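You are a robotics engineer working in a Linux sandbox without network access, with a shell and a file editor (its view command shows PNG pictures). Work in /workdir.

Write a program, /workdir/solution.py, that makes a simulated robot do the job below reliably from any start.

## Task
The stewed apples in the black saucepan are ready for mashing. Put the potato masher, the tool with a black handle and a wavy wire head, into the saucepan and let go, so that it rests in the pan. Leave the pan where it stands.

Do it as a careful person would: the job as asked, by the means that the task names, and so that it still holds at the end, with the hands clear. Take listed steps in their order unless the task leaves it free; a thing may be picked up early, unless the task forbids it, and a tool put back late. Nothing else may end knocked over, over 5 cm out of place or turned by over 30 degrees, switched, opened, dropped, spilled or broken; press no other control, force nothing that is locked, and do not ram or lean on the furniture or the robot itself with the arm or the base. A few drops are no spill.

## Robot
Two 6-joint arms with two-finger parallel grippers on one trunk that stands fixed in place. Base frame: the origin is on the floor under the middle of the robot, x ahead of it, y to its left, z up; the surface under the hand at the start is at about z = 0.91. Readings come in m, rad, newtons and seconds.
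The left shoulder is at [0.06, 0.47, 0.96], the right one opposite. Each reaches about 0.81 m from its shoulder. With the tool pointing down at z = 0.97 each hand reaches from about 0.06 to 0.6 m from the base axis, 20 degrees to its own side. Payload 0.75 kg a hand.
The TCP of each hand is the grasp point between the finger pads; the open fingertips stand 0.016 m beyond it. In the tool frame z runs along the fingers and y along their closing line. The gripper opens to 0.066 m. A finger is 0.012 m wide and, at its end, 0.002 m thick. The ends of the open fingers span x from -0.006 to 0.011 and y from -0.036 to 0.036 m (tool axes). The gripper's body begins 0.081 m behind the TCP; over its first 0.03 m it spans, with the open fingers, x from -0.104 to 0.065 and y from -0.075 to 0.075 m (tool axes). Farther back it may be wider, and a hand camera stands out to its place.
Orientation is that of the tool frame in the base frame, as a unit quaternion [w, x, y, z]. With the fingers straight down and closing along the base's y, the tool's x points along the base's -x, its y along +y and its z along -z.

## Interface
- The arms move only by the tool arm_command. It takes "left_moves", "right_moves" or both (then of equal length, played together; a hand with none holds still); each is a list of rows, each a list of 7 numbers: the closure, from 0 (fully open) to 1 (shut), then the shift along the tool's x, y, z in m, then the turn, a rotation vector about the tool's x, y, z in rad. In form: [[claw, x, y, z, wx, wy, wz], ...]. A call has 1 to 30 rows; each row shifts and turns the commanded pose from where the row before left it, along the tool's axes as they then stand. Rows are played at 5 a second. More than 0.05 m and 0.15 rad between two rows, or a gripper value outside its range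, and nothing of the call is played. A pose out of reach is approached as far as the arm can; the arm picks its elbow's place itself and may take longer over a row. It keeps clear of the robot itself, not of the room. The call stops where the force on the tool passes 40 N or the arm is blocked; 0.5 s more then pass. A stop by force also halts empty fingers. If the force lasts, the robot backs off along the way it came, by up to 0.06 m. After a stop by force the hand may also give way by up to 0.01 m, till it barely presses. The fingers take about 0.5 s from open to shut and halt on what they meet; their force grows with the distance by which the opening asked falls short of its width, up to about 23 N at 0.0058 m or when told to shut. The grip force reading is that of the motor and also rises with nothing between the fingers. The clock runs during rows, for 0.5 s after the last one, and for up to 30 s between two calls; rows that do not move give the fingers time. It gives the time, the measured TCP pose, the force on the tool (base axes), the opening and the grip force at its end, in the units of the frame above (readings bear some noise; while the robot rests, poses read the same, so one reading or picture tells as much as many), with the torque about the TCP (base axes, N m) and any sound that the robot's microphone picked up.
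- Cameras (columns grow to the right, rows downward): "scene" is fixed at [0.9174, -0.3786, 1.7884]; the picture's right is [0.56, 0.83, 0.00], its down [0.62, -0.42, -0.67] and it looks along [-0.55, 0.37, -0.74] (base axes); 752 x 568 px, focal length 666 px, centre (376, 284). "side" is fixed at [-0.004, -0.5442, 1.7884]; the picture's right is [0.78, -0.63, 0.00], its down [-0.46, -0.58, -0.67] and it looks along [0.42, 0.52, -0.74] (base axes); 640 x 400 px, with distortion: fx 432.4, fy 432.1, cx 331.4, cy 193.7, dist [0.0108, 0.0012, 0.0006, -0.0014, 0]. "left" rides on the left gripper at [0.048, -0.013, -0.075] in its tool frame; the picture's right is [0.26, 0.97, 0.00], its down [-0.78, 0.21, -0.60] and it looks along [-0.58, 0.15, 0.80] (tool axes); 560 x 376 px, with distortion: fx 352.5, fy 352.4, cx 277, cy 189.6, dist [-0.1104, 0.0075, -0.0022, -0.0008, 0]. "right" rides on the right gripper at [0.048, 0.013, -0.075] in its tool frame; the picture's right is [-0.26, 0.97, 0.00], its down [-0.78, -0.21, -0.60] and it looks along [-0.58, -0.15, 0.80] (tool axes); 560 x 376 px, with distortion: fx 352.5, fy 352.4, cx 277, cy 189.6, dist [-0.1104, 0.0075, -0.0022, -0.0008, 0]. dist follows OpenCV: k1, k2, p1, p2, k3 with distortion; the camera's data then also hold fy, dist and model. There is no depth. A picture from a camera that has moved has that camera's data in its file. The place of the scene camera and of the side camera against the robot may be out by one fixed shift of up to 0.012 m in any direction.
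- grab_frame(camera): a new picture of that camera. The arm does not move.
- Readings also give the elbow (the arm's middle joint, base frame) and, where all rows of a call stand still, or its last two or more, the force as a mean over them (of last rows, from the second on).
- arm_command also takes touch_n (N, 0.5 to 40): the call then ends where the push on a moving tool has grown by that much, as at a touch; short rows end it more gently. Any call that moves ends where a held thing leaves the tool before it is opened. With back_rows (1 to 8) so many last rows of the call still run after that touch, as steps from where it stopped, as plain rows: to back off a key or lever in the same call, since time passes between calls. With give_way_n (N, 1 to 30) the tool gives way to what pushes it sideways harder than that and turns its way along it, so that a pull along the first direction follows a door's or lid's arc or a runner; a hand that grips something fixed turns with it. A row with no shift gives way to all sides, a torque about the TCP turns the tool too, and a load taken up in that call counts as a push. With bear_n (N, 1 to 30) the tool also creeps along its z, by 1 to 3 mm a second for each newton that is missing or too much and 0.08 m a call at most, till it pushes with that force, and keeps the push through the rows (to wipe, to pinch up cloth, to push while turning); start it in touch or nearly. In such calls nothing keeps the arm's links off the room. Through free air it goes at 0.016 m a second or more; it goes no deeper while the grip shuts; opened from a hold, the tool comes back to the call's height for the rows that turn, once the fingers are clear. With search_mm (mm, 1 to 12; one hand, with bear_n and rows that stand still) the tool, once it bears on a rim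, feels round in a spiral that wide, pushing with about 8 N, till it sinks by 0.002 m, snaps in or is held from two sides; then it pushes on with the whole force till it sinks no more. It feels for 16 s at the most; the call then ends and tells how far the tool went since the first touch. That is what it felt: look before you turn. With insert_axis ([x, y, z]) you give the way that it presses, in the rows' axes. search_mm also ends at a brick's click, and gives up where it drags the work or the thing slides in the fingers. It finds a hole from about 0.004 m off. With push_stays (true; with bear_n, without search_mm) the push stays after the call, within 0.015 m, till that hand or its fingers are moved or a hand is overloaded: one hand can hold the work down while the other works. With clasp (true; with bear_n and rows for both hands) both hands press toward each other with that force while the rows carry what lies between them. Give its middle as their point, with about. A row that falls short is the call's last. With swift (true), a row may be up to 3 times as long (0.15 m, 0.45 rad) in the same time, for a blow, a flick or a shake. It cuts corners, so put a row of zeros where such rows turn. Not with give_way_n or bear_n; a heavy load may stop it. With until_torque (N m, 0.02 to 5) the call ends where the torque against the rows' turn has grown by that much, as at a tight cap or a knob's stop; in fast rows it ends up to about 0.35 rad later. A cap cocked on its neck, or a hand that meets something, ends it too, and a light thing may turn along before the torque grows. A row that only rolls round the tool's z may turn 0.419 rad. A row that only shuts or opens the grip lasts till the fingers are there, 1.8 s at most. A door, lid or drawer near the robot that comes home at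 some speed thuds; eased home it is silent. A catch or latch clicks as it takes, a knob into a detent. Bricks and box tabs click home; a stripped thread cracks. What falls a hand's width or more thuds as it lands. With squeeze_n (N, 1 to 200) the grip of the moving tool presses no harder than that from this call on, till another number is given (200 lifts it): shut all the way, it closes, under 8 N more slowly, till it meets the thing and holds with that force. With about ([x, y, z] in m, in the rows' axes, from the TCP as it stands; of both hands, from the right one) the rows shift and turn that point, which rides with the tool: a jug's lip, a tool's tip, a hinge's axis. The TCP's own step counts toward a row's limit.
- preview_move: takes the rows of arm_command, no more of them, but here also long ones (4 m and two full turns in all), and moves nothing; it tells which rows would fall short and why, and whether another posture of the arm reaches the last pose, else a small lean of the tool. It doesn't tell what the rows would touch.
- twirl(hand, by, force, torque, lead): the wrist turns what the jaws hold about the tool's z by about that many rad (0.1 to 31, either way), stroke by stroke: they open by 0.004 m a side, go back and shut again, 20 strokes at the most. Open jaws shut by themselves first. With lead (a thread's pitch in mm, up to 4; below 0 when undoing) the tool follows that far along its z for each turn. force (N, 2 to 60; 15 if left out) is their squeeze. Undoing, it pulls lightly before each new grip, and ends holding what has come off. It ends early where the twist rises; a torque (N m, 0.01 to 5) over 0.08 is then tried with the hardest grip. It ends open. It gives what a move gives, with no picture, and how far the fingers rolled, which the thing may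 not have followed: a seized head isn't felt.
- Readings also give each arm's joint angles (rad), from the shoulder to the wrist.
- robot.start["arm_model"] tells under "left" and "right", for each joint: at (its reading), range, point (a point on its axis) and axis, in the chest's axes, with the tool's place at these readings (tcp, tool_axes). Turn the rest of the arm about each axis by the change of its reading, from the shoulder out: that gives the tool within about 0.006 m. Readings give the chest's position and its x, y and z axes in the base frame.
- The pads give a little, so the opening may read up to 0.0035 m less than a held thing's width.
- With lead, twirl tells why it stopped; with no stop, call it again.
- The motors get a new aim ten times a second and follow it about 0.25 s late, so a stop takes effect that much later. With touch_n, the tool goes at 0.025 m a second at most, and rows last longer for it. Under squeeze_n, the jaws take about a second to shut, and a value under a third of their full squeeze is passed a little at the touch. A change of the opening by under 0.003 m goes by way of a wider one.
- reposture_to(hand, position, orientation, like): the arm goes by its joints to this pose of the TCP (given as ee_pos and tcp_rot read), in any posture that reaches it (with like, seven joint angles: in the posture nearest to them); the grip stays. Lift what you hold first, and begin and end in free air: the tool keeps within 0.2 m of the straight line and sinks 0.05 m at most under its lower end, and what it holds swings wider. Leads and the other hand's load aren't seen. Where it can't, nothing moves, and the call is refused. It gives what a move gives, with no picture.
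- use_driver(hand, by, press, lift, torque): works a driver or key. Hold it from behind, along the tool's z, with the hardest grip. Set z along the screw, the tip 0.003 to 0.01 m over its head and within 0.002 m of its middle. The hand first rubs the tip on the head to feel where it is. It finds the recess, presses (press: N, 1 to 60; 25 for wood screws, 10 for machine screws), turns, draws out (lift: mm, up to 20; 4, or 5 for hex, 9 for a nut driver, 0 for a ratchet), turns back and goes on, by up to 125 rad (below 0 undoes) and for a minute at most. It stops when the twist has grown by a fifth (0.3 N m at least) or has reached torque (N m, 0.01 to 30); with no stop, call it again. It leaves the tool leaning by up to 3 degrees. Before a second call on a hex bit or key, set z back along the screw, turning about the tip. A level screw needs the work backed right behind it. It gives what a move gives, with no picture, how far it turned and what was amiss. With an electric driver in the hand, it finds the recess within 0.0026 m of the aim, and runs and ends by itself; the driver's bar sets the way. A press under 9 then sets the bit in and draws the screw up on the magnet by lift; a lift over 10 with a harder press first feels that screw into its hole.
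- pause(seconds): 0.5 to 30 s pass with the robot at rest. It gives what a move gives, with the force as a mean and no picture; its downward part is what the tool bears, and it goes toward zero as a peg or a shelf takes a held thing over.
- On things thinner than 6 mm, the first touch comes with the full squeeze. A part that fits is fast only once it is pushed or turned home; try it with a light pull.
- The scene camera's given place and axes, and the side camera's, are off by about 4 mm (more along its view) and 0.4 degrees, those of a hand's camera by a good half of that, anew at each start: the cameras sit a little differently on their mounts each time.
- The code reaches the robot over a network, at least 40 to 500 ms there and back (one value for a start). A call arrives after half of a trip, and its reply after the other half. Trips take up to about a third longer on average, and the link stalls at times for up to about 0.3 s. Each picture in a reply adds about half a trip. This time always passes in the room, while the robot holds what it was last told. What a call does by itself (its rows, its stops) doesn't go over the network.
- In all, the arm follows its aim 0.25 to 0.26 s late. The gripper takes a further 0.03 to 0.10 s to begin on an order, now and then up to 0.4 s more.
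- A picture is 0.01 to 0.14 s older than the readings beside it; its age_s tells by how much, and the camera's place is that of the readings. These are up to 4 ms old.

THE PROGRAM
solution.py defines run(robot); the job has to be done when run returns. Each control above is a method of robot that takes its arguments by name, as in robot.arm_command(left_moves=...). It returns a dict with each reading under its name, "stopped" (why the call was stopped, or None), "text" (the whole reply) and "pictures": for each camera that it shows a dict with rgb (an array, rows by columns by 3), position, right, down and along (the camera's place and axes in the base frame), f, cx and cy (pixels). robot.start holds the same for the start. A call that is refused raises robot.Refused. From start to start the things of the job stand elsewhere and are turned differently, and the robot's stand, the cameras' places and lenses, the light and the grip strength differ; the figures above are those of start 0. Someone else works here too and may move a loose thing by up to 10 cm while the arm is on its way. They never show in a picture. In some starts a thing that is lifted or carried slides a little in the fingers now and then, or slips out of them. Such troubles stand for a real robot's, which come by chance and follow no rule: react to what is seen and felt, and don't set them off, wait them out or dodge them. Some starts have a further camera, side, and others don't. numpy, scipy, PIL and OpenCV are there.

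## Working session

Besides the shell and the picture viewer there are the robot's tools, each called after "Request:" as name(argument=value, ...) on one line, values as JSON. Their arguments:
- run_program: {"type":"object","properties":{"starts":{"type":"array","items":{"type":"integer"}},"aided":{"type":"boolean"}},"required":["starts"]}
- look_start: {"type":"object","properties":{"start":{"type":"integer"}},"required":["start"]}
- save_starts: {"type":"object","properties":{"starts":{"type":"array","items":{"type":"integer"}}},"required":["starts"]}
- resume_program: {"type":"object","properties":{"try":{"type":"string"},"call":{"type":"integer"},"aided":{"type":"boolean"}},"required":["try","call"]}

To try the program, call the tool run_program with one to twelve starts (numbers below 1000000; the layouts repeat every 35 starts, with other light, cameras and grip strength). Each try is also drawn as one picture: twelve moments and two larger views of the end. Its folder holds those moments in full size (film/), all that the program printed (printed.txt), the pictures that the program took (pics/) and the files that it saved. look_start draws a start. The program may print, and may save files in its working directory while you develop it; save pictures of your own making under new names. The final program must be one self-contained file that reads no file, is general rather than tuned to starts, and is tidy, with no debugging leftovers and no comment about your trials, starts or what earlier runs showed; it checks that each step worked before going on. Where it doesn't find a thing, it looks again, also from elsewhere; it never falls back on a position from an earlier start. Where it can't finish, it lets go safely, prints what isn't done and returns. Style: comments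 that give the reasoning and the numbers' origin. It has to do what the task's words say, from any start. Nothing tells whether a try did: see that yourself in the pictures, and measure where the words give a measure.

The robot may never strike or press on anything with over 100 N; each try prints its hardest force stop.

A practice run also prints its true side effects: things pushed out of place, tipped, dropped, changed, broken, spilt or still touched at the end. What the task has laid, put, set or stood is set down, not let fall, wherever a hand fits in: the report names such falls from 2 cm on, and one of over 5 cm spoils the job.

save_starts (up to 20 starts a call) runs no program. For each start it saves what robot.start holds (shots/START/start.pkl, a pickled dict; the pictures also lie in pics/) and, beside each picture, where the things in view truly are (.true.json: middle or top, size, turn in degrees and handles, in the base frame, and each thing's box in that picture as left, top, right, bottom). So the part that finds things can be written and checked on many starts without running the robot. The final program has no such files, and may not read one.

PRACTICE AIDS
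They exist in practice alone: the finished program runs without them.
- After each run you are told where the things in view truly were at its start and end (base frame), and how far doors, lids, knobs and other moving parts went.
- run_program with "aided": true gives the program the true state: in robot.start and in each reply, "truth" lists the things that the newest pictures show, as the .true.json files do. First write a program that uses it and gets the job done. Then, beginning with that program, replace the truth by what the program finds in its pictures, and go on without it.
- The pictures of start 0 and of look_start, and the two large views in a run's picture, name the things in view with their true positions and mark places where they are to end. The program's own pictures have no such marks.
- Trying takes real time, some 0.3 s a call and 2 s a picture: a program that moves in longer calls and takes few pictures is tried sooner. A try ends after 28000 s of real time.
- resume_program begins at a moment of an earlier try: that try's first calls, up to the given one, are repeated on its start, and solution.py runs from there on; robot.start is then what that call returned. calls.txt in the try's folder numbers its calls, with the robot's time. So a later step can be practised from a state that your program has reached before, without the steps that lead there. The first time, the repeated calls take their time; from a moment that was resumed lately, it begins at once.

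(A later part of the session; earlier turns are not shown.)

View /workdir/runs/028_start7420/film.png

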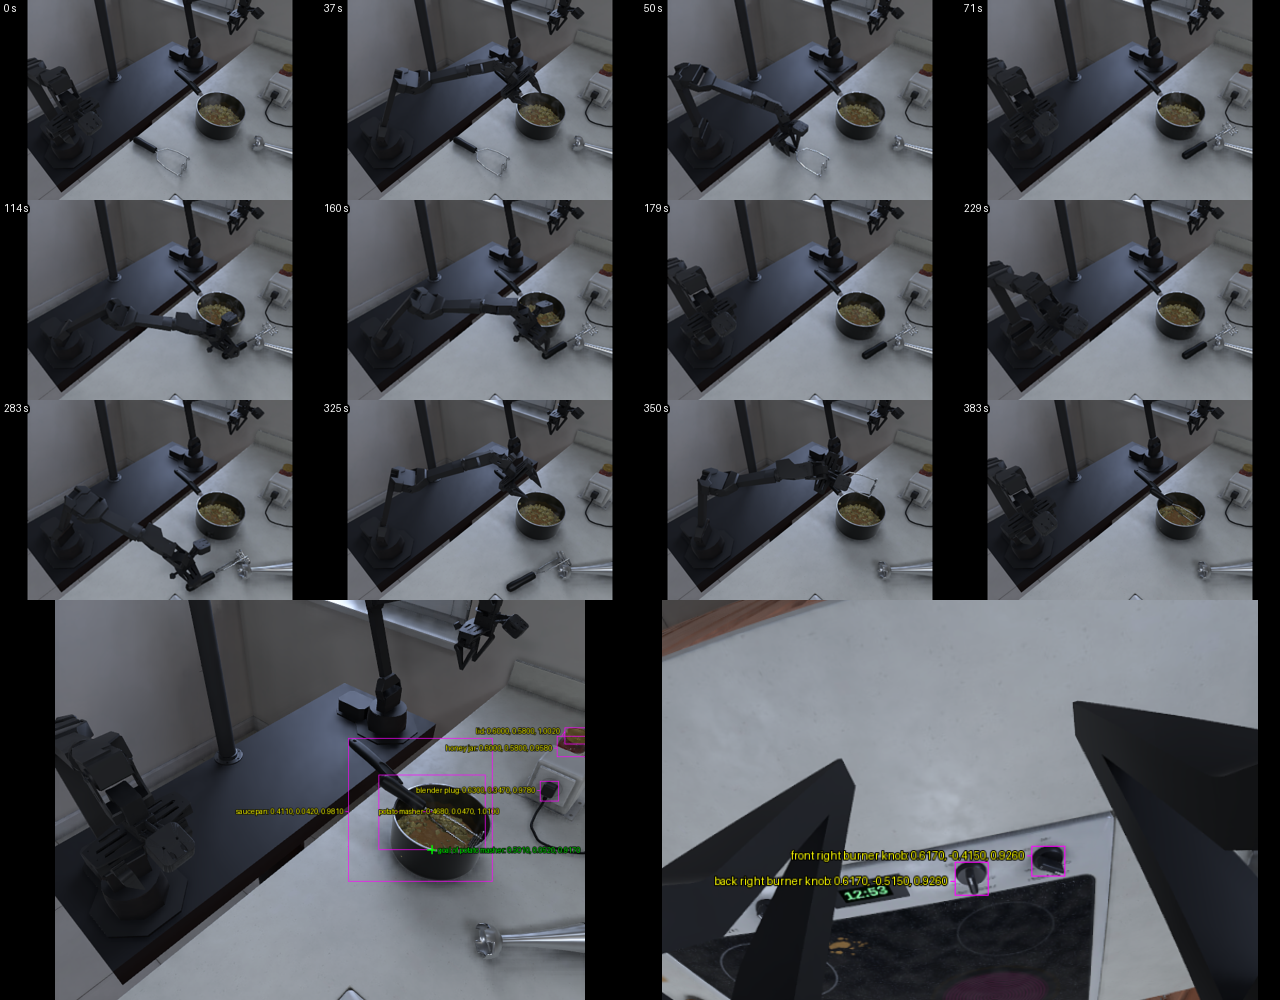

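```bash
cd /workdir && cat src/p3.py
```

```text
# -------------------------------------------------------------------- moving

class Setback(Exception):
    """A step didn't work; the job is taken up again from a fresh look."""


def between(start, goal, step, angle):
    """Poses on the straight way to goal, at most step and angle apart."""
    shift = goal[:3, 3] - start[:3, 3]
    rotation = Rotation.from_matrix(start[:3, :3].T @ goal[:3, :3]).as_rotvec()
    count = int(max(norm(shift) / step, norm(rotation) / angle)) + 1
    share = np.arange(1, count + 1) / count
    return pose(start[:3, :3] @ turn(rotation, share), start[:3, 3] + share[:, None] * shift)


def droop(masher):
    """Points on the arc that the handle's end sweeps, down to the counter, if
    the masher slides to the fingertips and swings from them."""
    swing = radians([[25], [50], [75], [100]])
    points = carried(unrolled(masher), HOLD * X + 0.1 * (np.cos(swing) * X - np.sin(swing) * Z))
    return np.maximum(points, (-np.inf, -np.inf, COUNTER + 0.03))


class Arm:
    """One arm, steered so that its measured pose follows the poses given.

    Friction and weight hold each joint behind its aim, by an angle that
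    depends on the way it last turned. These lags are learnt as the arm moves
    and added to the aims.
    """

    def __init__(self, robot, hand):
        self.robot, self.hand = robot, hand
        self.read(robot.start)
        self.home = self.aim = self.tool
        self.closure = 0.0
        self.held = None                # the masher's pose in the tool frame
        self.way = np.zeros(6, int)     # 1 where a joint's angle last grew
        self.lags = np.zeros((2, 6))
        self.lags[0, 1] = -0.03         # the shoulder's, while it lifts

    def read(self, reply):
        w, x, y, z = reply[f"{self.hand}_tcp_rot"]
        self.tool = pose(Rotation.from_quat([x, y, z, w]).as_matrix(), reply[f"{self.hand}_ee_pos"])
        self.opening = reply[f"{self.hand}_gripper_width"]

    def look(self, close_up=True):
        picture = self.robot.grab_frame(camera=self.hand)["pictures"][self.hand]
        return View(picture, self.tool, self.opening, close_up)

    def play(self, aims):
        """Send the aims as rows. Returns why the arm stopped, if it did."""
        rows = []
        for goal in aims:
            for aim in between(self.aim, goal, 0.049, 0.148):      # a row's limits
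                step = inv(self.aim) @ aim
                rotation = Rotation.from_matrix(step[:3, :3]).as_rotvec()
                rows.append([float(value) for value in (self.closure, *step[:3, 3], *rotation)])
                self.aim = aim
        for first in range(0, len(rows), 30):
            try:
                reply = self.robot.arm_command(**{f"{self.hand}_moves": rows[first:first + 30]})
            except self.robot.Refused as refusal:       # it may have moved all the same
                reply = {**self.robot.pause(seconds=0.5), "stopped": str(refusal)}
            self.read(reply)
            if reply["stopped"]:
                self.aim = self.tool    # after a stop, rows go on from where the tool is
                return reply["stopped"]
        return None

    def track(self, angles):
        """Pass through the joint angles, and learn the lags at the last."""
        each = np.arange(6)
        aims, last = [], joints(self.tool, self.hand)
        for wanted in angles:
            moves = abs(wanted - last) > 0.002
            self.way = np.where(moves, wanted > last, self.way)
            last = np.where(moves, wanted, last)
            aims.append(wanted + self.lags[self.way, each])
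        stopped = self.play(tool_pose(np.array(aims), self.hand))
        if not stopped:
            # A larger lag than friction explains comes from a touch.
            lags = aims[-1] - joints(self.tool, self.hand)
            self.lags[self.way, each] = np.clip(lags, -0.07, [0.03, 0.015, 0.03, 0.07, 0.07, 0.07])
        return stopped

    def follow(self, tools, step):
        """Pass through the tool poses, by about step in each row."""
        path = [self.tool]
        for tool in tools:
            path.extend(between(path[-1], tool, step, 4 * step))
        angles = joints(np.array(path[1:]), self.hand)
        stalls = 0
        while (stopped := self.track(angles)) and stalls < 3:
            # With the elbow nearly straight, its friction alone can read as 40 N.
            now = joints(self.tool, self.hand)
            if "force" not in stopped or now[2] > 0.8:
                break
            passed = norm(angles - now, axis=1).argmin()
            angles = angles[passed:]
            stalls += passed == 0
        return stopped

    def settle(self, goal, tolerance, step):
        """Go to goal, and again with the lags just learnt if that fell short."""
        for _ in range(3):
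            stopped = self.follow([goal], step)
            if stopped or norm(self.tool[:3, 3] - goal[:3, 3]) < tolerance:
                break
        return stopped

    def set_opening(self, opening):
        self.closure = 1 - opening / FULL_OPENING
        # The fingers need up to 0.5 s to begin and 0.5 s for their way.
        return self.play([self.aim] * 5)

    def travel(self, goal, scene):
        """Go by the joints to goal, swinging up as far as the way needs."""
        ends = joints(np.array([self.tool, goal]), self.hand)
        # Each joint's step moves the TCP by about 0.02 to 0.03.
        count = int((abs(ends[1] - ends[0]) / [0.04, 0.05, 0.07, 0.09, 0.09, 0.1]).max()) + 3
        path = tool_pose(np.linspace(*ends, count), self.hand)
        heights = np.arange(0, 0.3, 0.015)[:, None]
        tools = raised(path, self.hand, heights)
        centres, radii = arm_balls(tools, self.hand)
        points = carried(tools, both_fingers(self.opening))
        if self.held is not None:
            mashers = tools @ self.held
            points = np.concatenate([points, carried(mashers, MASHER_POINTS), droop(mashers)], -2)
        centres = np.concatenate([centres, points], -2)
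        radii = np.r_[radii, [0.005] * points.shape[-2]]
        blocked = ((gap_to_pan(centres, scene.pan) - radii < 0.035)
                   | (scene.headroom(centres) - radii < 0.02))
        if self.held is None:
            # The masher counts as a ball round each of five points on its axis.
            for point, radius in zip(carried(scene.masher, xyz(np.linspace(0, 0.24, 5), 0, 0)),
                                     (0.06, 0.06, 0.05, 0.045, 0.045)):
                blocked |= norm(centres - point, axis=-1) - radii < radius
        # One arch over the highest blocked level along the way.
        need = ((heights + 0.015) * blocked.any(-1)).max(0)
        need = maximum_filter1d(need, 5)
        lift = np.minimum(np.maximum.accumulate(need), np.maximum.accumulate(need[::-1])[::-1])
        return self.follow([*raised(path, self.hand, lift), goal], 0.035)

    def holds(self):
        return self.held is not None and self.opening > 0.015       # half the handle

    def check(self, stopped):
        if self.held is not None and not self.holds():
            raise Setback("the masher slipped out of the fingers")
        if stopped:
            raise Setback(stopped)

    def let_go(self):
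        """Open a little and draw the fingers straight back."""
        self.held = None
        for _ in range(3):      # a stop halts the fingers too
            if not self.set_opening(np.clip(self.opening + 0.012, RELEASE_OPENING, FULL_OPENING)):
                break
        self.follow([self.tool @ pose(position=-0.04 * Z)], 0.01)
        self.closure = 0.0


# ------------------------------------------------------------------- the job

# From afar, a masher in plain view matches by 0.5 or more. A half hidden one
# may match by only 0.3 or 0.4, as the hob's knobs and other dark things can.
POSSIBLE = 0.28     # worth a close look
CLEAR = 0.47        # no need to look from elsewhere


def grasp_pose(masher, grip, opening):
    """The tool 2 mm deeper than grip, if the fingertips then clear the counter
    by 3 mm."""
    tool = unrolled(masher) @ grip
    counter = carried(masher, HOLD * X)[2] - (LYING_HEIGHT - COUNTER)
    lowest = carried(tool, both_fingers(opening))[:, 2].min()
    return shifted(tool, max(counter + 0.003 - lowest, -0.002) * Z)


class Job:
    def __init__(self, robot):
        self.robot = robot
        self.arms = {hand: Arm(robot, hand) for hand in SHOULDERS}
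        self.cameras = [name for name in ("scene", "side") if name in robot.start["pictures"]]
        self.scene = None
        self.pans_seen = {}     # where each fixed camera last put the pan
        self.refuted = []       # poses at which a close look showed no masher
        self.detours = 0
        self.resting = None     # the masher from the pan's middle, as a hand saw it in there

    # Looking

    def fixed_views(self):
        return {name: View(self.robot.grab_frame(camera=name)["pictures"][name])
                for name in self.cameras}

    def lookout_views(self):
        """Pictures from both hands, swept 0.3 above the counter."""
        views = {}
        for hand, inward in (("right", 1), ("left", -1)):
            arm = self.arms[hand]
            for waist in (0, 0.55, 1.1):
                lookout = tool_pose(np.array([inward * waist, 0.1, 0.95, 0, 2.05, 0]), hand)
                arm.check(arm.follow([lookout], 0.03))
                views[hand, waist] = arm.look(close_up=False)
            arm.check(arm.follow([arm.home], 0.03))
        return views

    def locate(self, views):
        """The scene in these views and the masher's match; None without a pan."""
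        pans = {name: find_pan(view) for name, view in views.items()}
        pans = {name: pan for name, (pan, match) in pans.items() if match > POSSIBLE}
        if not pans:
            return None, 0
        self.pans_seen = {name: pans[name] for name in self.cameras if name in pans}
        heading = turn(Z, pan_heading([(views[name], pan) for name, pan in pans.items()]))
        pan = pose(heading, np.mean(list((self.pans_seen or pans).values()), 0)[:3, 3])
        for name, view in views.items():
            if name in pans:
                view.align(pans[name] @ pose(heading), pan)
            else:
                view.align(pan, pan, error=0.025)

        guesses = mashers_at_rim([views[name] for name in pans], pan)
        views = list(views.values())
        guesses += [masher for view in views for masher in mashers_on_counter(view)]
        if self.scene is not None:      # it may still be near where it was just seen or laid
            last = self.scene.masher
            guesses += best_mashers(views, last[None], [0.012, 0.012, 0.003, 0.4, 0.02, 0.08], 1)
        expected = [] if self.resting is None else [shifted(self.resting, pan[:3, 3])]
        fits = []
        for guess in guesses + expected:
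            masher, match = fit_masher(views, guess, hold_frame(guess),
                                       [0.005, 0.005, 0.004, 0.2, 0.03, 0.03])
            # What a hand's close look has borne out or refuted counts too.
            match += 0.2 * sum(apart(masher, other) < 0.03 for other in expected)
            match -= 0.1 * sum(apart(masher, other) < 0.02 for other in self.refuted)
            fits.append((masher, match))
        masher, match = best_of(fits)
        bare = np.any([bare_counter(view, masher, pan) for view in views if not view.on_hand], 0)
        return Scene(masher, pan, extent(bare)), match

    def survey(self):
        """Find pan and masher afresh. Returns the masher's match."""
        scene, match = self.locate(self.fixed_views())
        if match < CLEAR:
            scene, match = self.locate({**self.fixed_views(), **self.lookout_views()})
        if scene is None:
            raise Setback("the saucepan is in none of the pictures")
        self.scene, self.resting = scene, None
        if match < POSSIBLE:
            raise Setback("the masher is in none of the pictures")
        return match

    def map_counter(self):
        """Add the bare counter that the hands see, less 0.02 for their error."""
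        scene = self.scene
        seen = [extent(bare_counter(view, scene.masher, scene.pan)) > 0.02
                for view in self.lookout_views().values()]
        scene.bare = extent(np.any([scene.bare > 0, *seen], 0))

    def pan_has_moved(self):
        """Whether the fixed cameras see the rim elsewhere now; if so, follow it."""
        shifts = []
        for name, view in self.fixed_views().items():
            if name in self.pans_seen:
                before = self.pans_seen[name]
                now, match = fit_pan(view, before, 0.12)
                if match > max(0.25, rim_match(view, before) + 0.15):
                    shifts.append((now - before)[:3, 3] * (1, 1, 0))
        if not shifts or norm(np.mean(shifts, 0)) < 0.006:
            return False
        shift = np.mean(shifts, 0)
        self.scene.pan = shifted(self.scene.pan, shift)
        self.pans_seen = {name: shifted(pan, shift) for name, pan in self.pans_seen.items()}
        return True

    def sight_pan(self, arm, view, spread, least=0.45):
        """Take the pan to be where this hand finds it, tilted by the hand's own error."""
        pan, match = fit(lambda pan, level: rim_match(view, pan, level), self.scene.pan,
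                         pose(position=arm.tool[:3, 3]), spread)
        if match < least:
            raise Setback("the saucepan is not where it was seen")
        self.scene.pan = pan

    def sight_masher(self, arm, spread, least):
        """Take the masher to be where this hand finds it."""
        guess, view = self.scene.masher, arm.look()
        # An outstretched hand's camera looks over the masher from close by.
        if view.shows(carried(guess, xyz(HANDLE_X, 0, 0))).mean() < 0.2:
            return
        masher, match = fit_masher([view], guess, hold_frame(guess), spread)
        # It matches less with the wire out of view, and against the pan.
        least *= both(1, ramp(view.shows(carried(masher, WIRE)).mean(), 0, 0.2))
        if gap_to_pan(carried(guess, MASHER_POINTS), self.scene.pan).min() < 0.03:
            least *= 0.7
        if match < least:
            self.refuted.append(guess)
            raise Setback("the masher is not where it was seen")
        self.scene.masher = masher

    def sight_held(self, arm):
        """Follow the masher as it slides or pivots between the pads. Returns
        the view, less what the handle hides."""
        view = arm.look()
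        arm.held = held_masher(view, arm.tool, arm.held)
        sides = [handle_outline(arm.tool @ arm.held, view.origin, side) for side in (-1, 1)]
        view.hide(np.vstack([outline + 0.002 * outward for outline, outward in sides]))
        return view

    def sight_resting(self, arm):
        """Make sure from close by that the masher has stayed in the pan."""
        view, scene = arm.look(), self.scene
        self.sight_pan(arm, view, [0.008, 0.008, 0.005, 0.03, 0.03, 0])
        view.align(scene.pan, scene.pan)
        masher, match = resting_masher(view, scene.pan, masher_angles(scene.masher)[0])
        # Apples and steam alone match by 0.1 at the most.
        if match < 0.2 or not head_is_in(masher, scene.pan):
            self.refuted.append(scene.masher)
            raise Setback("the masher is not seen resting in the pan")
        scene.masher, self.resting = masher, shifted(masher, -scene.pan[:3, 3])

    # Handling

    def make_plan(self):
        """Carry the masher, unless that comes close to several limits. Each
        detour makes the next dearer, so that they come to an end."""
        detour, bearable = 1 + 0.3 * self.detours, 4 + self.detours
        plan = plan_carry(self.scene, detour)
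        gripping = min(grip_costs(self.scene.masher, hand, self.scene).min() for hand in self.arms)
        if plan.cost > 3 + detour and gripping < 1:     # what it lacks is room to park
            self.map_counter()
            plan = plan_carry(self.scene, detour)
        if plan.cost > bearable:
            drag = min((plan_drag(self.scene, hand) for hand in self.arms), key=lambda p: p.cost)
            if drag.cost + 2 * detour < plan.cost:
                return drag
        if not np.isfinite(plan.cost):
            self.refuted.append(self.scene.masher)
            raise Setback("no hand can move the masher from where it lies")
        return plan

    def choose_release(self, grip, hand, near=None, within=1.0):
        """The best of RELEASES for this grip, or of those near a chosen one."""
        costs = release_costs(grip, hand, self.scene)
        if near is not None:
            costs += cost(apart(RELEASES, near), 0, within)
        if not np.isfinite(costs.min()) or lean_of(inv(grip)) < BLIND_LEAN:
            raise Setback("held like this, the masher can't be set into the pan")
        return RELEASES[costs.argmin()]

    def choose_spot(self, arm, wanted):
        """The pose nearest to wanted in which the masher can be laid down as
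        it is now held, rolled as it was taken."""
        roll = inv(unrolled(self.scene.masher)) @ self.scene.masher
        spots = np.concatenate([[wanted], parking_spots(self.scene)[0]]) @ roll
        costs = (50 * apart(spots, wanted) + parking_costs(spots, self.scene)
                 + reach_cost(spots @ laying_grip(arm.held), arm.hand, self.scene, RELEASE_OPENING))
        return spots[costs.argmin()]

    def measure_pan(self, arm, grip):
        """Look at the pan from just above the release. This is done first, as
        the masher in the fingers will hide most of the rim."""
        release = self.choose_release(grip, arm.hand)
        tool = self.scene.pan @ release @ grip @ pose(position=-0.04 * Z)
        arm.check(arm.travel(raised(tool, arm.hand, 0.06), self.scene))
        self.pan_has_moved()
        self.sight_pan(arm, arm.look(), [0.012, 0.012, 0.006, 0.04, 0.04, 0])

    def hover(self, arm, grip):
        """Look at the masher from above the place of this grip."""
        tool = unrolled(self.scene.masher) @ grip
        middle = (tool[:3, 3] + carried(self.scene.masher, 0.125 * X)) / 2
        arm.check(arm.travel(look_pose(tool, arm.hand, middle), self.scene))
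        self.sight_masher(arm, [0.014, 0.014, 0.006, 0.2, 0.06, 0.07], 0.4)

    def close_on(self, arm, grip, opening):
        """Come down on the masher, aim by a last picture and shut the fingers."""
        tool = grasp_pose(self.scene.masher, grip, opening)
        arm.check(arm.follow([raised(tool, arm.hand, 0.07), raised(tool, arm.hand, 0.03)], 0.02))
        self.sight_masher(arm, [0.005, 0.005, 0.004, 0.08, 0.03, 0.03], 0.3)
        arm.closure = 1 - opening / FULL_OPENING
        tool = grasp_pose(self.scene.masher, grip, opening)
        if arm.settle(tool, 0.003, 0.005):      # a fingertip may have met the counter
            arm.settle(shifted(tool, 0.004 * Z), 0.003, 0.005)
        if norm(arm.tool[:3, 3] - tool[:3, 3]) > 0.009:
            raise Setback("the fingers didn't get round the masher")
        arm.check(arm.set_opening(0))

    def lift(self, arm):
        """Up by 0.04, and away from the pan's wall if that is near."""
        ways = np.vstack([np.zeros(3), circle(0.025, count=12)])
        tools = shifted(raised(arm.tool, arm.hand, 0.04), ways)
        gaps = gap_to_pan(carried(tools @ arm.held, MASHER_POINTS), self.scene.pan) - MASHER_RADII
        return arm.follow([tools[np.minimum(gaps.min(-1), 0.015).argmax()]], 0.01)

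    def take(self, arm, grip):
        """Grip the handle, lift it a little and see how it sits in the fingers."""
        self.hover(arm, grip)
        self.close_on(arm, grip, GRASP_OPENING)
        # The handle is 0.029 thick; the pads give, and it may sit behind them.
        if not 0.02 < arm.opening < 0.034:
            raise Setback("the fingers missed the handle")
        held = inv(arm.tool) @ self.scene.masher
        arm.held = shifted(held, -carried(held, HOLD * X)[1] * Y)    # the fingers centre it
        arm.check(self.lift(arm))
        self.sight_held(arm)

    def drag(self, arm, grip):
        """Draw a masher that lies too far out to where it can be gripped."""
        self.hover(arm, grip)
        plan = plan_drag(self.scene, arm.hand)      # anew, as millimetres of reach count
        if not np.isfinite(plan.cost):
            raise Setback("the masher is out of reach")
        self.close_on(arm, plan.grip, FULL_OPENING)
        if arm.opening < 0.0005:
            self.refuted.append(self.scene.masher)
            raise Setback("the fingers missed the masher")
        goal = shifted(plan.drag_to, (arm.tool[2, 3] + 0.012 - plan.drag_to[2, 3]) * Z)
        arm.check(arm.follow([shifted(arm.tool, 0.012 * Z), goal, shifted(goal, -0.008 * Z)], 0.01))
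        arm.let_go()

    def park(self, arm, wanted):
        """Lay the masher on the counter, as near to wanted as the grip allows."""
        for _ in range(2):
            spot = self.choose_spot(arm, wanted)
            arm.check(arm.travel(raised(spot @ laying_grip(arm.held), arm.hand, 0.04), self.scene))
            self.sight_held(arm)
            if np.allclose(spot, self.choose_spot(arm, wanted)):
                break
        tool = spot @ laying_grip(arm.held)
        arm.check(arm.follow([raised(tool, arm.hand, 0.02)], 0.01))
        # A stop by force here is the counter, so it is as good as arriving.
        arm.settle(raised(tool, arm.hand, 0.006), 0.003, 0.005)
        arm.let_go()
        self.scene.masher = spot

    def put_in(self, arm):
        """Lower the head into the pan, slide it on to the far wall and let go."""
        def tool_before(way):
            return self.scene.pan @ drawn_back(release, way) @ inv(arm.held)

        release = None
        for _ in range(3):
            release = self.choose_release(inv(arm.held), arm.hand, release)
            arm.check(arm.travel(raised(tool_before(ENTRY), arm.hand, 0.1), self.scene))
            self.sight_held(arm)
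            if not self.pan_has_moved():
                break
        release = self.choose_release(inv(arm.held), arm.hand, release, 0.05)
        entry = tool_before(ENTRY)
        arm.check(arm.follow([raised(entry, arm.hand, 0.07), entry], 0.015))
        if norm(arm.tool[:3, 3] - entry[:3, 3]) > 0.02:
            raise Setback("something is in the way into the pan")
        self.sight_held(arm)
        # On the last stretch the rim shows beside the handle, so that one
        # picture holds both it and the masher.
        for way in (0.016, 0, 0, 0):
            release = self.choose_release(inv(arm.held), arm.hand, release, 0.03)
            arm.check(arm.settle(tool_before(way), 0.004, 0.007))
            view = self.sight_held(arm)
            with suppress(Setback):
                self.sight_pan(arm, view, [0.008, 0.008, 0.004, 0.02, 0.02, 0], 0.3)
            masher, pan = arm.tool @ arm.held, self.scene.pan
            # The picture gives the margin to within 0.01.
            if way == 0 and head_is_in(masher, pan) and balance_margin(masher, pan) > 0.011:
                break
        else:
            raise Setback("the masher didn't get far enough into the pan")
        self.scene.masher = masher
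        arm.let_go()
        arm.check(arm.follow([raised(arm.tool, arm.hand, 0.07)], 0.015))
        self.sight_resting(arm)

    def recover(self, arm):
        """Get the hand empty and back to where it started."""
        if arm.holds():
            self.lift(arm)
            x, y, _ = carried(self.scene.masher, HOLD * X)
            with suppress(Setback):
                self.park(arm, lying_pose(x, y, masher_angles(self.scene.masher)[0]))
        if arm.closure > 0:
            arm.let_go()
        for _ in range(3):
            if norm(arm.tool[:3, 3] - arm.home[:3, 3]) < 0.05:
                break
            if self.scene is None:
                arm.follow([arm.home], 0.03)
            else:
                arm.travel(arm.home, self.scene)

    def step(self):
        """Look, then handle the masher once. True when it is seen in the pan."""
        match = self.survey()
        is_in = head_is_in(self.scene.masher, self.scene.pan)
        if is_in and match >= CLEAR:
            return True
        plan = self.make_plan()
        arm = self.arms[plan.hand]
        if is_in:
            self.hover(arm, plan.grip)
            self.sight_resting(arm)
        elif plan.drag_to is not None:
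            self.drag(arm, plan.grip)
            self.detours += 1
        elif plan.parking is not None:
            self.take(arm, plan.grip)
            self.park(arm, plan.parking)
            self.detours += 1
        else:
            self.measure_pan(arm, plan.grip)
            self.take(arm, plan.grip)
            self.put_in(arm)
        return False


def run(robot):
    job, done = Job(robot), False
    for _ in range(16):     # two to four rounds do it if nothing goes wrong
        try:
            if done := job.step():
                break
        except (Setback, robot.Refused) as setback:
            print(f"Trying again: {setback}")
        for arm in job.arms.values():
            job.recover(arm)
    if done or job.resting is not None:
        print("Done: the masher rests in the saucepan.")
    else:
        print("Not done: the masher was not seen resting in the saucepan. The hands are empty.")
```

```bash
cd /workdir && cat src/p2.py; ls runs/028_start7420/pics | grep png | tr '\n' ' '
```

```text
# ------------------------------------------------------------------ the arms
# Link lengths and joint ranges are those of robot.start["arm_model"].

SHOULDERS = {"right": np.array([0.06, -0.47, 0.96]), "left": np.array([0.06, 0.47, 0.96])}
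UPPER_ARM, FOREARM, WRIST_TO_TCP = 0.3058, 0.300, 0.200
FULL_OPENING = 0.066
CAMERA_PLACE = np.array([0.048, 0, -0.075])     # in the tool frame
CAMERA_TILT = radians(33)                       # of its line of sight to the TCP

# Balls (x, y, z, radius) in the tool frame that cover the hand behind the
# fingers: their rail, the housing, the camera and the wrist.
HAND_BALLS = np.array(
    [(x, y, -0.093, 0.012) for x in (-0.02, 0.02) for y in np.linspace(-0.065, 0.065, 5)]
    + [(-0.08, 0, -0.107, 0.028), (0.045, -0.012, -0.09, 0.023), (0.045, 0.012, -0.09, 0.023),
       (0, 0, -0.14, 0.04), (0, 0, -0.2, 0.04)])
FOREARM_RADIUS = 0.03


def joints(tool, hand):
    """Waist, upper arm from upright, elbow from straight and the three wrist
    angles, elbow up and wrist bent down as at the start."""
    wrist = carried(tool, -WRIST_TO_TCP * Z) - SHOULDERS[hand]
    x, y, z = np.moveaxis(wrist, -1, 0)
    cosine = (x * x + y * y + z * z - UPPER_ARM ** 2 - FOREARM ** 2) / (2 * UPPER_ARM * FOREARM)
    waist, elbow = np.arctan2(y, x), np.arccos(np.clip(cosine, -1, 1))
    upper = np.arctan2(np.hypot(x, y), z) - np.arctan2(
        FOREARM * np.sin(elbow), UPPER_ARM + FOREARM * np.cos(elbow))
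    rest = turn(-Y, upper + elbow) @ turn(-Z, waist) @ tool[..., :3, :3]
    return np.stack([waist, upper, elbow,
                     np.arctan2(rest[..., 1, 2], rest[..., 0, 2]),
                     np.arccos(np.clip(rest[..., 2, 2], -1, 1)),
                     np.arctan2(rest[..., 2, 1], -rest[..., 2, 0])], -1)


def elbow_place(angles, hand):
    upper_arm = turn(Z, angles[..., 0]) @ turn(Y, angles[..., 1])
    return SHOULDERS[hand] + UPPER_ARM * upper_arm[..., 2]


def tool_pose(angles, hand):
    waist, upper, elbow, twist, bend, roll = np.moveaxis(angles, -1, 0)
    forearm = turn(Z, waist) @ turn(Y, upper + elbow)
    tool = forearm @ turn(Z, twist) @ turn(Y, bend) @ turn(Z, roll)
    return pose(tool, elbow_place(angles, hand) + FOREARM * forearm[..., 2]
                + WRIST_TO_TCP * tool[..., 2])


def raised(tool, hand, height):
    """The tool swung up by the shoulder alone, which needs no more reach."""
    out = (tool[..., :3, 3] - SHOULDERS[hand]) * (1, 1, 0)
    swing = turn(unit(np.cross(out, Z)), height / norm(out, axis=-1))
    return pose(swing, SHOULDERS[hand]) @ shifted(tool, -SHOULDERS[hand])


def arm_balls(tool, hand):
    """Centres and radii of balls that cover the hand and the forearm."""
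    centres = carried(tool, HAND_BALLS[:, :3])
    wrist, elbow = centres[..., -1:, :], elbow_place(joints(tool, hand), hand)[..., None, :]
    forearm = wrist + np.linspace(0.15, 1, 7)[:, None] * (elbow - wrist)
    return np.concatenate([centres, forearm], -2), np.r_[HAND_BALLS[:, 3], [FOREARM_RADIUS] * 7]


def both_fingers(opening):
    return np.vstack([finger_points(opening, side) for side in (-1, 1)])


# ------------------------------------------------------------------ planning
# Gaps count as easy from 0.01 for the fingers, which the hand's camera guides,
# and from 0.04 for the rest of the arm, which may be 6 degrees off its reading.

GRASP_OPENING = 0.048       # 10 mm to spare on each side of the handle
RELEASE_OPENING = 0.040     # frees the handle without reaching to the rim
BLIND_LEAN = radians(8)     # with less, the hand's camera loses the held head
CLUTTER = COUNTER + 0.07    # top of the knobs and tools that lie about
# The head's middle lies this far beyond the pan's. At 0.084 it meets the wall,
# and under 0.066 the centre of mass is outside the rim.
HEAD_OFFSET = 0.082


def cost(value, easy, limit):
    """Nothing up to easy and 1 at the limit. It rises steeply for a quarter of
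    that span more, which leaves room for corrections, and is then infinite."""
    share = np.maximum((value - easy) / (limit - easy), 0)
    return np.where(share > 1.25, np.inf, share ** 2 + 10 * np.maximum(share - 1, 0))


def posture_cost(tool, hand):
    """The limits lie about 0.1 rad inside the joints' ranges. They also keep
    the elbow and the wrist from straightening, where the arm loses a direction
    of movement and its force reading runs wild."""
    _, upper, elbow, twist, bend, roll = np.moveaxis(joints(tool, hand), -1, 0)
    return (cost(upper, 1.15, 1.35) + 2 * cost(elbow, 0.85, 0.38) + cost(elbow, 2.1, 2.5)
            + cost(abs(twist), 1.4, 2.6) + cost(bend, 0.55, 0.2) + cost(bend, 1.9, 2.12)
            + cost(abs(roll), 2.2, 2.85))


def gap_to_pan(points, pan):
    """Distance of points from the pan's wall, floor and handle."""
    x, y, z = np.moveaxis(carried(inv(pan), points), -1, 0)
    out = np.hypot(x, y) - RIM_RADIUS
    wall = np.hypot(out, np.maximum(z, 0)) - 0.002
    floor = np.where(out < 0, z + PAN_DEPTH, np.inf)
    along = np.clip(x, RIM_RADIUS + PAN_HANDLE_R, PAN_HANDLE[-1, 0])
    height = np.interp(along, PAN_HANDLE[:, 0], PAN_HANDLE[:, 2])
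    handle = np.sqrt((x - along) ** 2 + y ** 2 + (z - height) ** 2) - PAN_HANDLE_R
    return np.minimum(np.minimum(wall, floor), handle)


@dataclass
class Scene:
    masher: np.ndarray
    pan: np.ndarray
    bare: np.ndarray        # for each map cell, how far bare counter extends round it

    def bare_round(self, points):
        cell = np.round((points[..., :2] - (MAP_X[0, 0], MAP_Y[0, 0])) / CELL).astype(int)
        cell = np.clip(cell, 0, np.array(MAP_X.shape) - 1)
        return self.bare[cell[..., 0], cell[..., 1]]

    def inland(self, masher):
        """How far the centre of mass is behind the counter's front edge, which
        is at the x where the bare area widens fastest."""
        edge = MAP_X[np.gradient((self.bare > 0).sum(1)).argmax(), 0]
        return carried(masher, BALANCE * X)[..., 0] - edge

    def headroom(self, points):
        """Height over the counter or over whatever may lie on it."""
        return points[..., 2] - np.where(self.bare_round(points) > 0, COUNTER, CLUTTER)


def reach_cost(tool, hand, scene, opening):
    """Cost of the posture and of coming near the pan and the counter."""
    total = posture_cost(tool, hand)
    possible = np.isfinite(total)
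    tool = tool[possible]
    centres, radii = arm_balls(tool, hand)
    fingers = carried(tool, both_fingers(opening))
    total[possible] += (
        cost(gap_to_pan(fingers, scene.pan).min(-1), 0.010, 0.002)
        + cost((gap_to_pan(centres, scene.pan) - radii).min(-1), 0.04, 0.012)
        + cost((centres[..., 2] - radii).min(-1) - COUNTER, 0.04, 0.02)
        + cost((scene.headroom(centres) - radii).min(-1), 0.01, -0.05))
    return total


def crowding(grips):
    """Cost of the hand's body coming near the masher that it grips."""
    centres = carried(grips, HAND_BALLS[:, :3])[:, :, None]
    gaps = norm(centres - MASHER_POINTS, axis=-1) - MASHER_RADII - HAND_BALLS[:, 3:]
    return cost(gaps.min((1, 2)), 0.02, 0.004)


def make_grips():
    """Tool poses at HOLD, in the frame of an unrolled masher, and their costs.

    The fingers close across the handle. They may lean along it (towards the
    head if positive) and a little to its side, with the camera either way.
    """
    lean, tilt, camera = grid(radians(np.arange(-50, 35, 8)), radians(np.arange(-16, 17, 8)),
                              [1, -1])
    down = turn(Z, np.pi / 2 * (1 - camera)) @ turn(X, np.pi)
    grips = pose(turn(X, tilt) @ turn(Y, lean) @ down, HOLD * X)
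    costs = cost(abs(tilt), 0, radians(17)) + crowding(grips)
    # For putting it into the pan, the camera has to see the head.
    blindness = np.where(camera > 0, cost(lean, radians(22), BLIND_LEAN), np.inf)
    return grips[costs < 2], costs[costs < 2], blindness[costs < 2]


GRIPS, GRIP_COSTS, GRIP_BLINDNESS = make_grips()


def look_pose(tool, hand, point):
    """The tool 0.1 higher, with the wrist bent till the camera faces point."""
    bends = pose(turn(Y, radians(np.arange(0, 46, 5))), -WRIST_TO_TCP * Z)
    tools = tool @ bends @ pose(position=WRIST_TO_TCP * Z)
    tools = raised(tools, hand, tool[2, 3] + 0.1 - tools[:, 2, 3])
    x, _, z = (carried(inv(tools), point) - CAMERA_PLACE).T
    costs = abs(np.arctan2(-x, z) - CAMERA_TILT) + 0.1 * posture_cost(tools, hand)
    return tools[costs.argmin()]


def grip_costs(masher, hand, scene):
    """Cost of taking up or laying down the masher with each of GRIPS."""
    tool = unrolled(masher)[..., None, :, :] @ GRIPS
    return GRIP_COSTS + reach_cost(tool, hand, scene, GRASP_OPENING)


def make_releases():
    """Poses of the masher in the pan's frame at which to let go, and costs.

    Head and handle are 4 mm over where they come to rest, or the handle more
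    where a finger needs the room. With the hand rolled to gain reach, the
    masher rolls off the lower finger, so that is costly.
    """
    bearing, roll, gap = grid(radians(np.arange(30, 331, 10)), radians(np.arange(-60, 61, 10)),
                              [0.004, 0.008, 0.012, 0.017, 0.022])
    lowest = carried(masher_pose(np.zeros(3), 0, RESTING_SLOPE, roll, at=0), WIRE)[..., 2].min(-1)
    head = xyz(-HEAD_OFFSET * np.cos(bearing), -HEAD_OFFSET * np.sin(bearing),
               -PAN_DEPTH + WIRE_R + 0.004 - lowest)
    span, rise = HEAD_OFFSET + RIM_RADIUS, -head[:, 2]
    slope = np.arctan2(rise, span) + (RIM_WIDTH / 2 + gap + HANDLE_R.min()) / np.hypot(rise, span)
    costs = (cost(gap, 0.002, 0.022) + 2 * cost(abs(roll), 0.15, 1.05)
             + cost(np.cos(bearing), 0.5, 0.92))        # away from the pan's handle
    return masher_pose(head, bearing, slope, roll, at=0), costs


RELEASES, RELEASE_COSTS = make_releases()
ENTRY = 0.04        # drawn back by this much, the head can pass down the wall


def drawn_back(masher, way):
    """The masher drawn back along its handle and a third of that up."""
    return shifted(masher, way * (masher[..., :3, 0] + Z / 3))


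def release_costs(grip, hand, scene):
    """Cost of each of RELEASES for a tool at grip in the masher's frame."""
    masher = scene.pan @ RELEASES
    # If it slips out near the counter's edge, it may fall to the floor.
    return (RELEASE_COSTS + ramp(scene.inland(masher), 0.14, 0.04)
            + reach_cost(masher @ grip, hand, scene, RELEASE_OPENING)
            + 0.3 * posture_cost(drawn_back(masher, ENTRY) @ grip, hand))


def head_is_in(masher, pan):
    head = (inv(pan) @ masher)[:3, 3]
    return head[2] < -0.035 and norm(head[:2]) < RIM_RADIUS


def balance_margin(masher, pan):
    """How far inside the rim the masher's centre of mass is."""
    return RIM_RADIUS - norm(carried(inv(pan) @ masher, BALANCE * X)[:2])


def laying_grip(held):
    """The tool's pose in the frame of a held masher once that lies. If it has
    swung farther than the hand can lean, the counter turns it back."""
    return inv(pivoted(held, np.clip(lean_of(held), radians(-50), radians(35))))


def parking_costs(spots, scene):
    """Lying poses should be on bare counter, off its edge and the pan, and
    not far away."""
    points = carried(spots, MASHER_POINTS)
    # Taken at the rim's height, the gap also keeps it from under the pan's handle.
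    points[..., 2] = RIM_HEIGHT
    way = carried(spots, HOLD * X) - carried(scene.masher, HOLD * X)
    return (cost((scene.bare_round(points) - MASHER_RADII).min(-1), 0.04, 0.01)
            + 2 * cost(scene.inland(spots), 0.10, 0.04)
            + cost((gap_to_pan(points, scene.pan) - MASHER_RADII).min(-1), 0.06, 0.03)
            + 0.5 * norm(way, axis=-1))


def parking_spots(scene):
    """The usable lying poses within the arms' reach, and their costs."""
    spots = lying_pose(*grid(np.arange(0.25, 0.7, 0.025), np.arange(-0.5, 0.51, 0.025),
                             radians(np.arange(0, 360, 15))))
    costs = parking_costs(spots, scene)
    return spots[np.isfinite(costs)], costs[np.isfinite(costs)]


@dataclass
class Plan:
    """A grip and what to do with it: put the masher into the pan, unless a
    parking spot is given, or a tool pose to drag it to."""
    cost: float
    hand: str
    grip: np.ndarray
    parking: np.ndarray = None
    drag_to: np.ndarray = None


def plan_carry(scene, detour):
    """The first step of the cheapest way into the pan. It may lead over one
    or two parking spots, each of which costs detour on top."""
    taking, placing, plans = {}, {}, []
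    for hand in SHOULDERS:
        taking[hand] = grip_costs(scene.masher, hand, scene)
        placing[hand] = GRIP_BLINDNESS.copy()
        for grip in np.flatnonzero(np.isfinite(GRIP_BLINDNESS)):
            placing[hand][grip] += release_costs(GRIPS[grip], hand, scene).min()
        costs = taking[hand] + placing[hand]
        plans.append(Plan(costs.min(), hand, GRIPS[costs.argmin()]))

    spots, spot_costs = parking_spots(scene)
    if len(spots) and min(plan.cost for plan in plans) > detour:
        at_spots = {hand: grip_costs(spots, hand, scene) for hand in SHOULDERS}

        def by_way_of_spots(rest):
            """For each hand, spot and grip: the cost from holding it so, if
            the rest after taking it up again costs rest[hand][grip]."""
            onward = np.min([(at_spots[hand] + rest[hand]).min(1) for hand in SHOULDERS], 0)
            return {hand: at_spots[hand] + (detour + spot_costs + onward)[:, None]
                    for hand in SHOULDERS}

        once = by_way_of_spots(placing)
        parking = by_way_of_spots({hand: np.minimum(placing[hand], once[hand].min(0))
                                   for hand in SHOULDERS})
        for hand in SHOULDERS:
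            costs = taking[hand] + parking[hand]
            spot, grip = np.unravel_index(costs.argmin(), costs.shape)
            plans.append(Plan(costs.min(), hand, GRIPS[grip], spots[spot]))
    return min(plans, key=lambda plan: plan.cost)


def plan_drag(scene, hand):
    """Pinch the head's upper arches or the handle's end, and drag the masher
    to where it can be gripped at HOLD."""
    head = carried(scene.masher, WIRE[WIRE[:, 0] == 0])
    arches = head[head[:, 2] > head[:, 2].max() - 0.012]
    yaw, pitch, short = grid(radians(np.arange(0, 360, 6)), radians(np.arange(18, 91, 3)),
                             [0, 0.006, 0.02])
    at_head = (pose(turn(Z, yaw) @ turn(Y, np.pi / 2 + pitch), (arches.min(0) + arches.max(0)) / 2)
               @ pose(position=xyz(0, 0, -short)))
    # Fingers that close askew on the head swing the masher round. Their tips
    # still get it 6 mm short, and 20 mm short it is worth a closer look.
    askew = np.sin(2 * (yaw - masher_angles(scene.masher)[0])) ** 2
    at_end = unrolled(scene.masher) @ shifted(GRIPS, (0.225 - HOLD) * X)
    tools = np.concatenate([at_head, at_end])
    costs = (np.r_[0.3 + 0.5 * askew + (short / 0.008) ** 3, GRIP_COSTS]
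             + reach_cost(tools, hand, scene, FULL_OPENING) + crowding(inv(scene.masher) @ tools))
    tool = tools[costs.argmin()]

    # As the arm folds, an outstretched hand has to point down more.
    bearing, length, dip = grid(radians(np.arange(0, 360, 10)), np.arange(0.08, 0.3, 0.04),
                                radians([0, 15, 30]))
    ways = xyz(length * np.cos(bearing), length * np.sin(bearing), 0)
    spots = shifted(scene.masher, ways)
    totals = (costs.min() + dip + parking_costs(spots, scene)
              + np.min([grip_costs(spots, other, scene).min(1) for other in SHOULDERS], 0))
    gap = gap_to_pan(carried(scene.masher, MASHER_POINTS), scene.pan).min()
    for share in (0.25, 0.5, 0.75, 1):
        goals = shifted(tool @ pose(turn(Y, share * dip)), share * ways)
        points = carried(shifted(scene.masher, share * ways), MASHER_POINTS)
        totals += reach_cost(goals, hand, scene, FULL_OPENING) / 4
        totals[gap_to_pan(points, scene.pan).min(-1) < min(gap, 0.02)] = np.inf
    return Plan(totals.min(), hand, inv(unrolled(scene.masher)) @ tool,
                drag_to=goals[totals.argmin()])
000_left.png 000_right.png 000_scene.png 000_side.png 001_scene.png 002_side.png 005_scene.png 006_side.png 007_right.png 010_right.png 012_right.png 018_right.png 026_scene.png 027_side.png 030_right.png 032_right.png 040_scene.png 041_side.png 044_right.png 046_right.png 054_scene.png 055_side.png 058_right.png 060_right.png 067_scene.png 068_side.png 071_right.png 073_right.png 083_scene.png 084_side.png 087_scene.png 088_side.png 089_right.png 091_right.png 093_right.png 100_right.png 102_right.png 103_scene.png 104_side.png 106_right.png 110_right.png 114_right.png 118_right.png 123_right.png 125_scene.png 126_side.png 
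```

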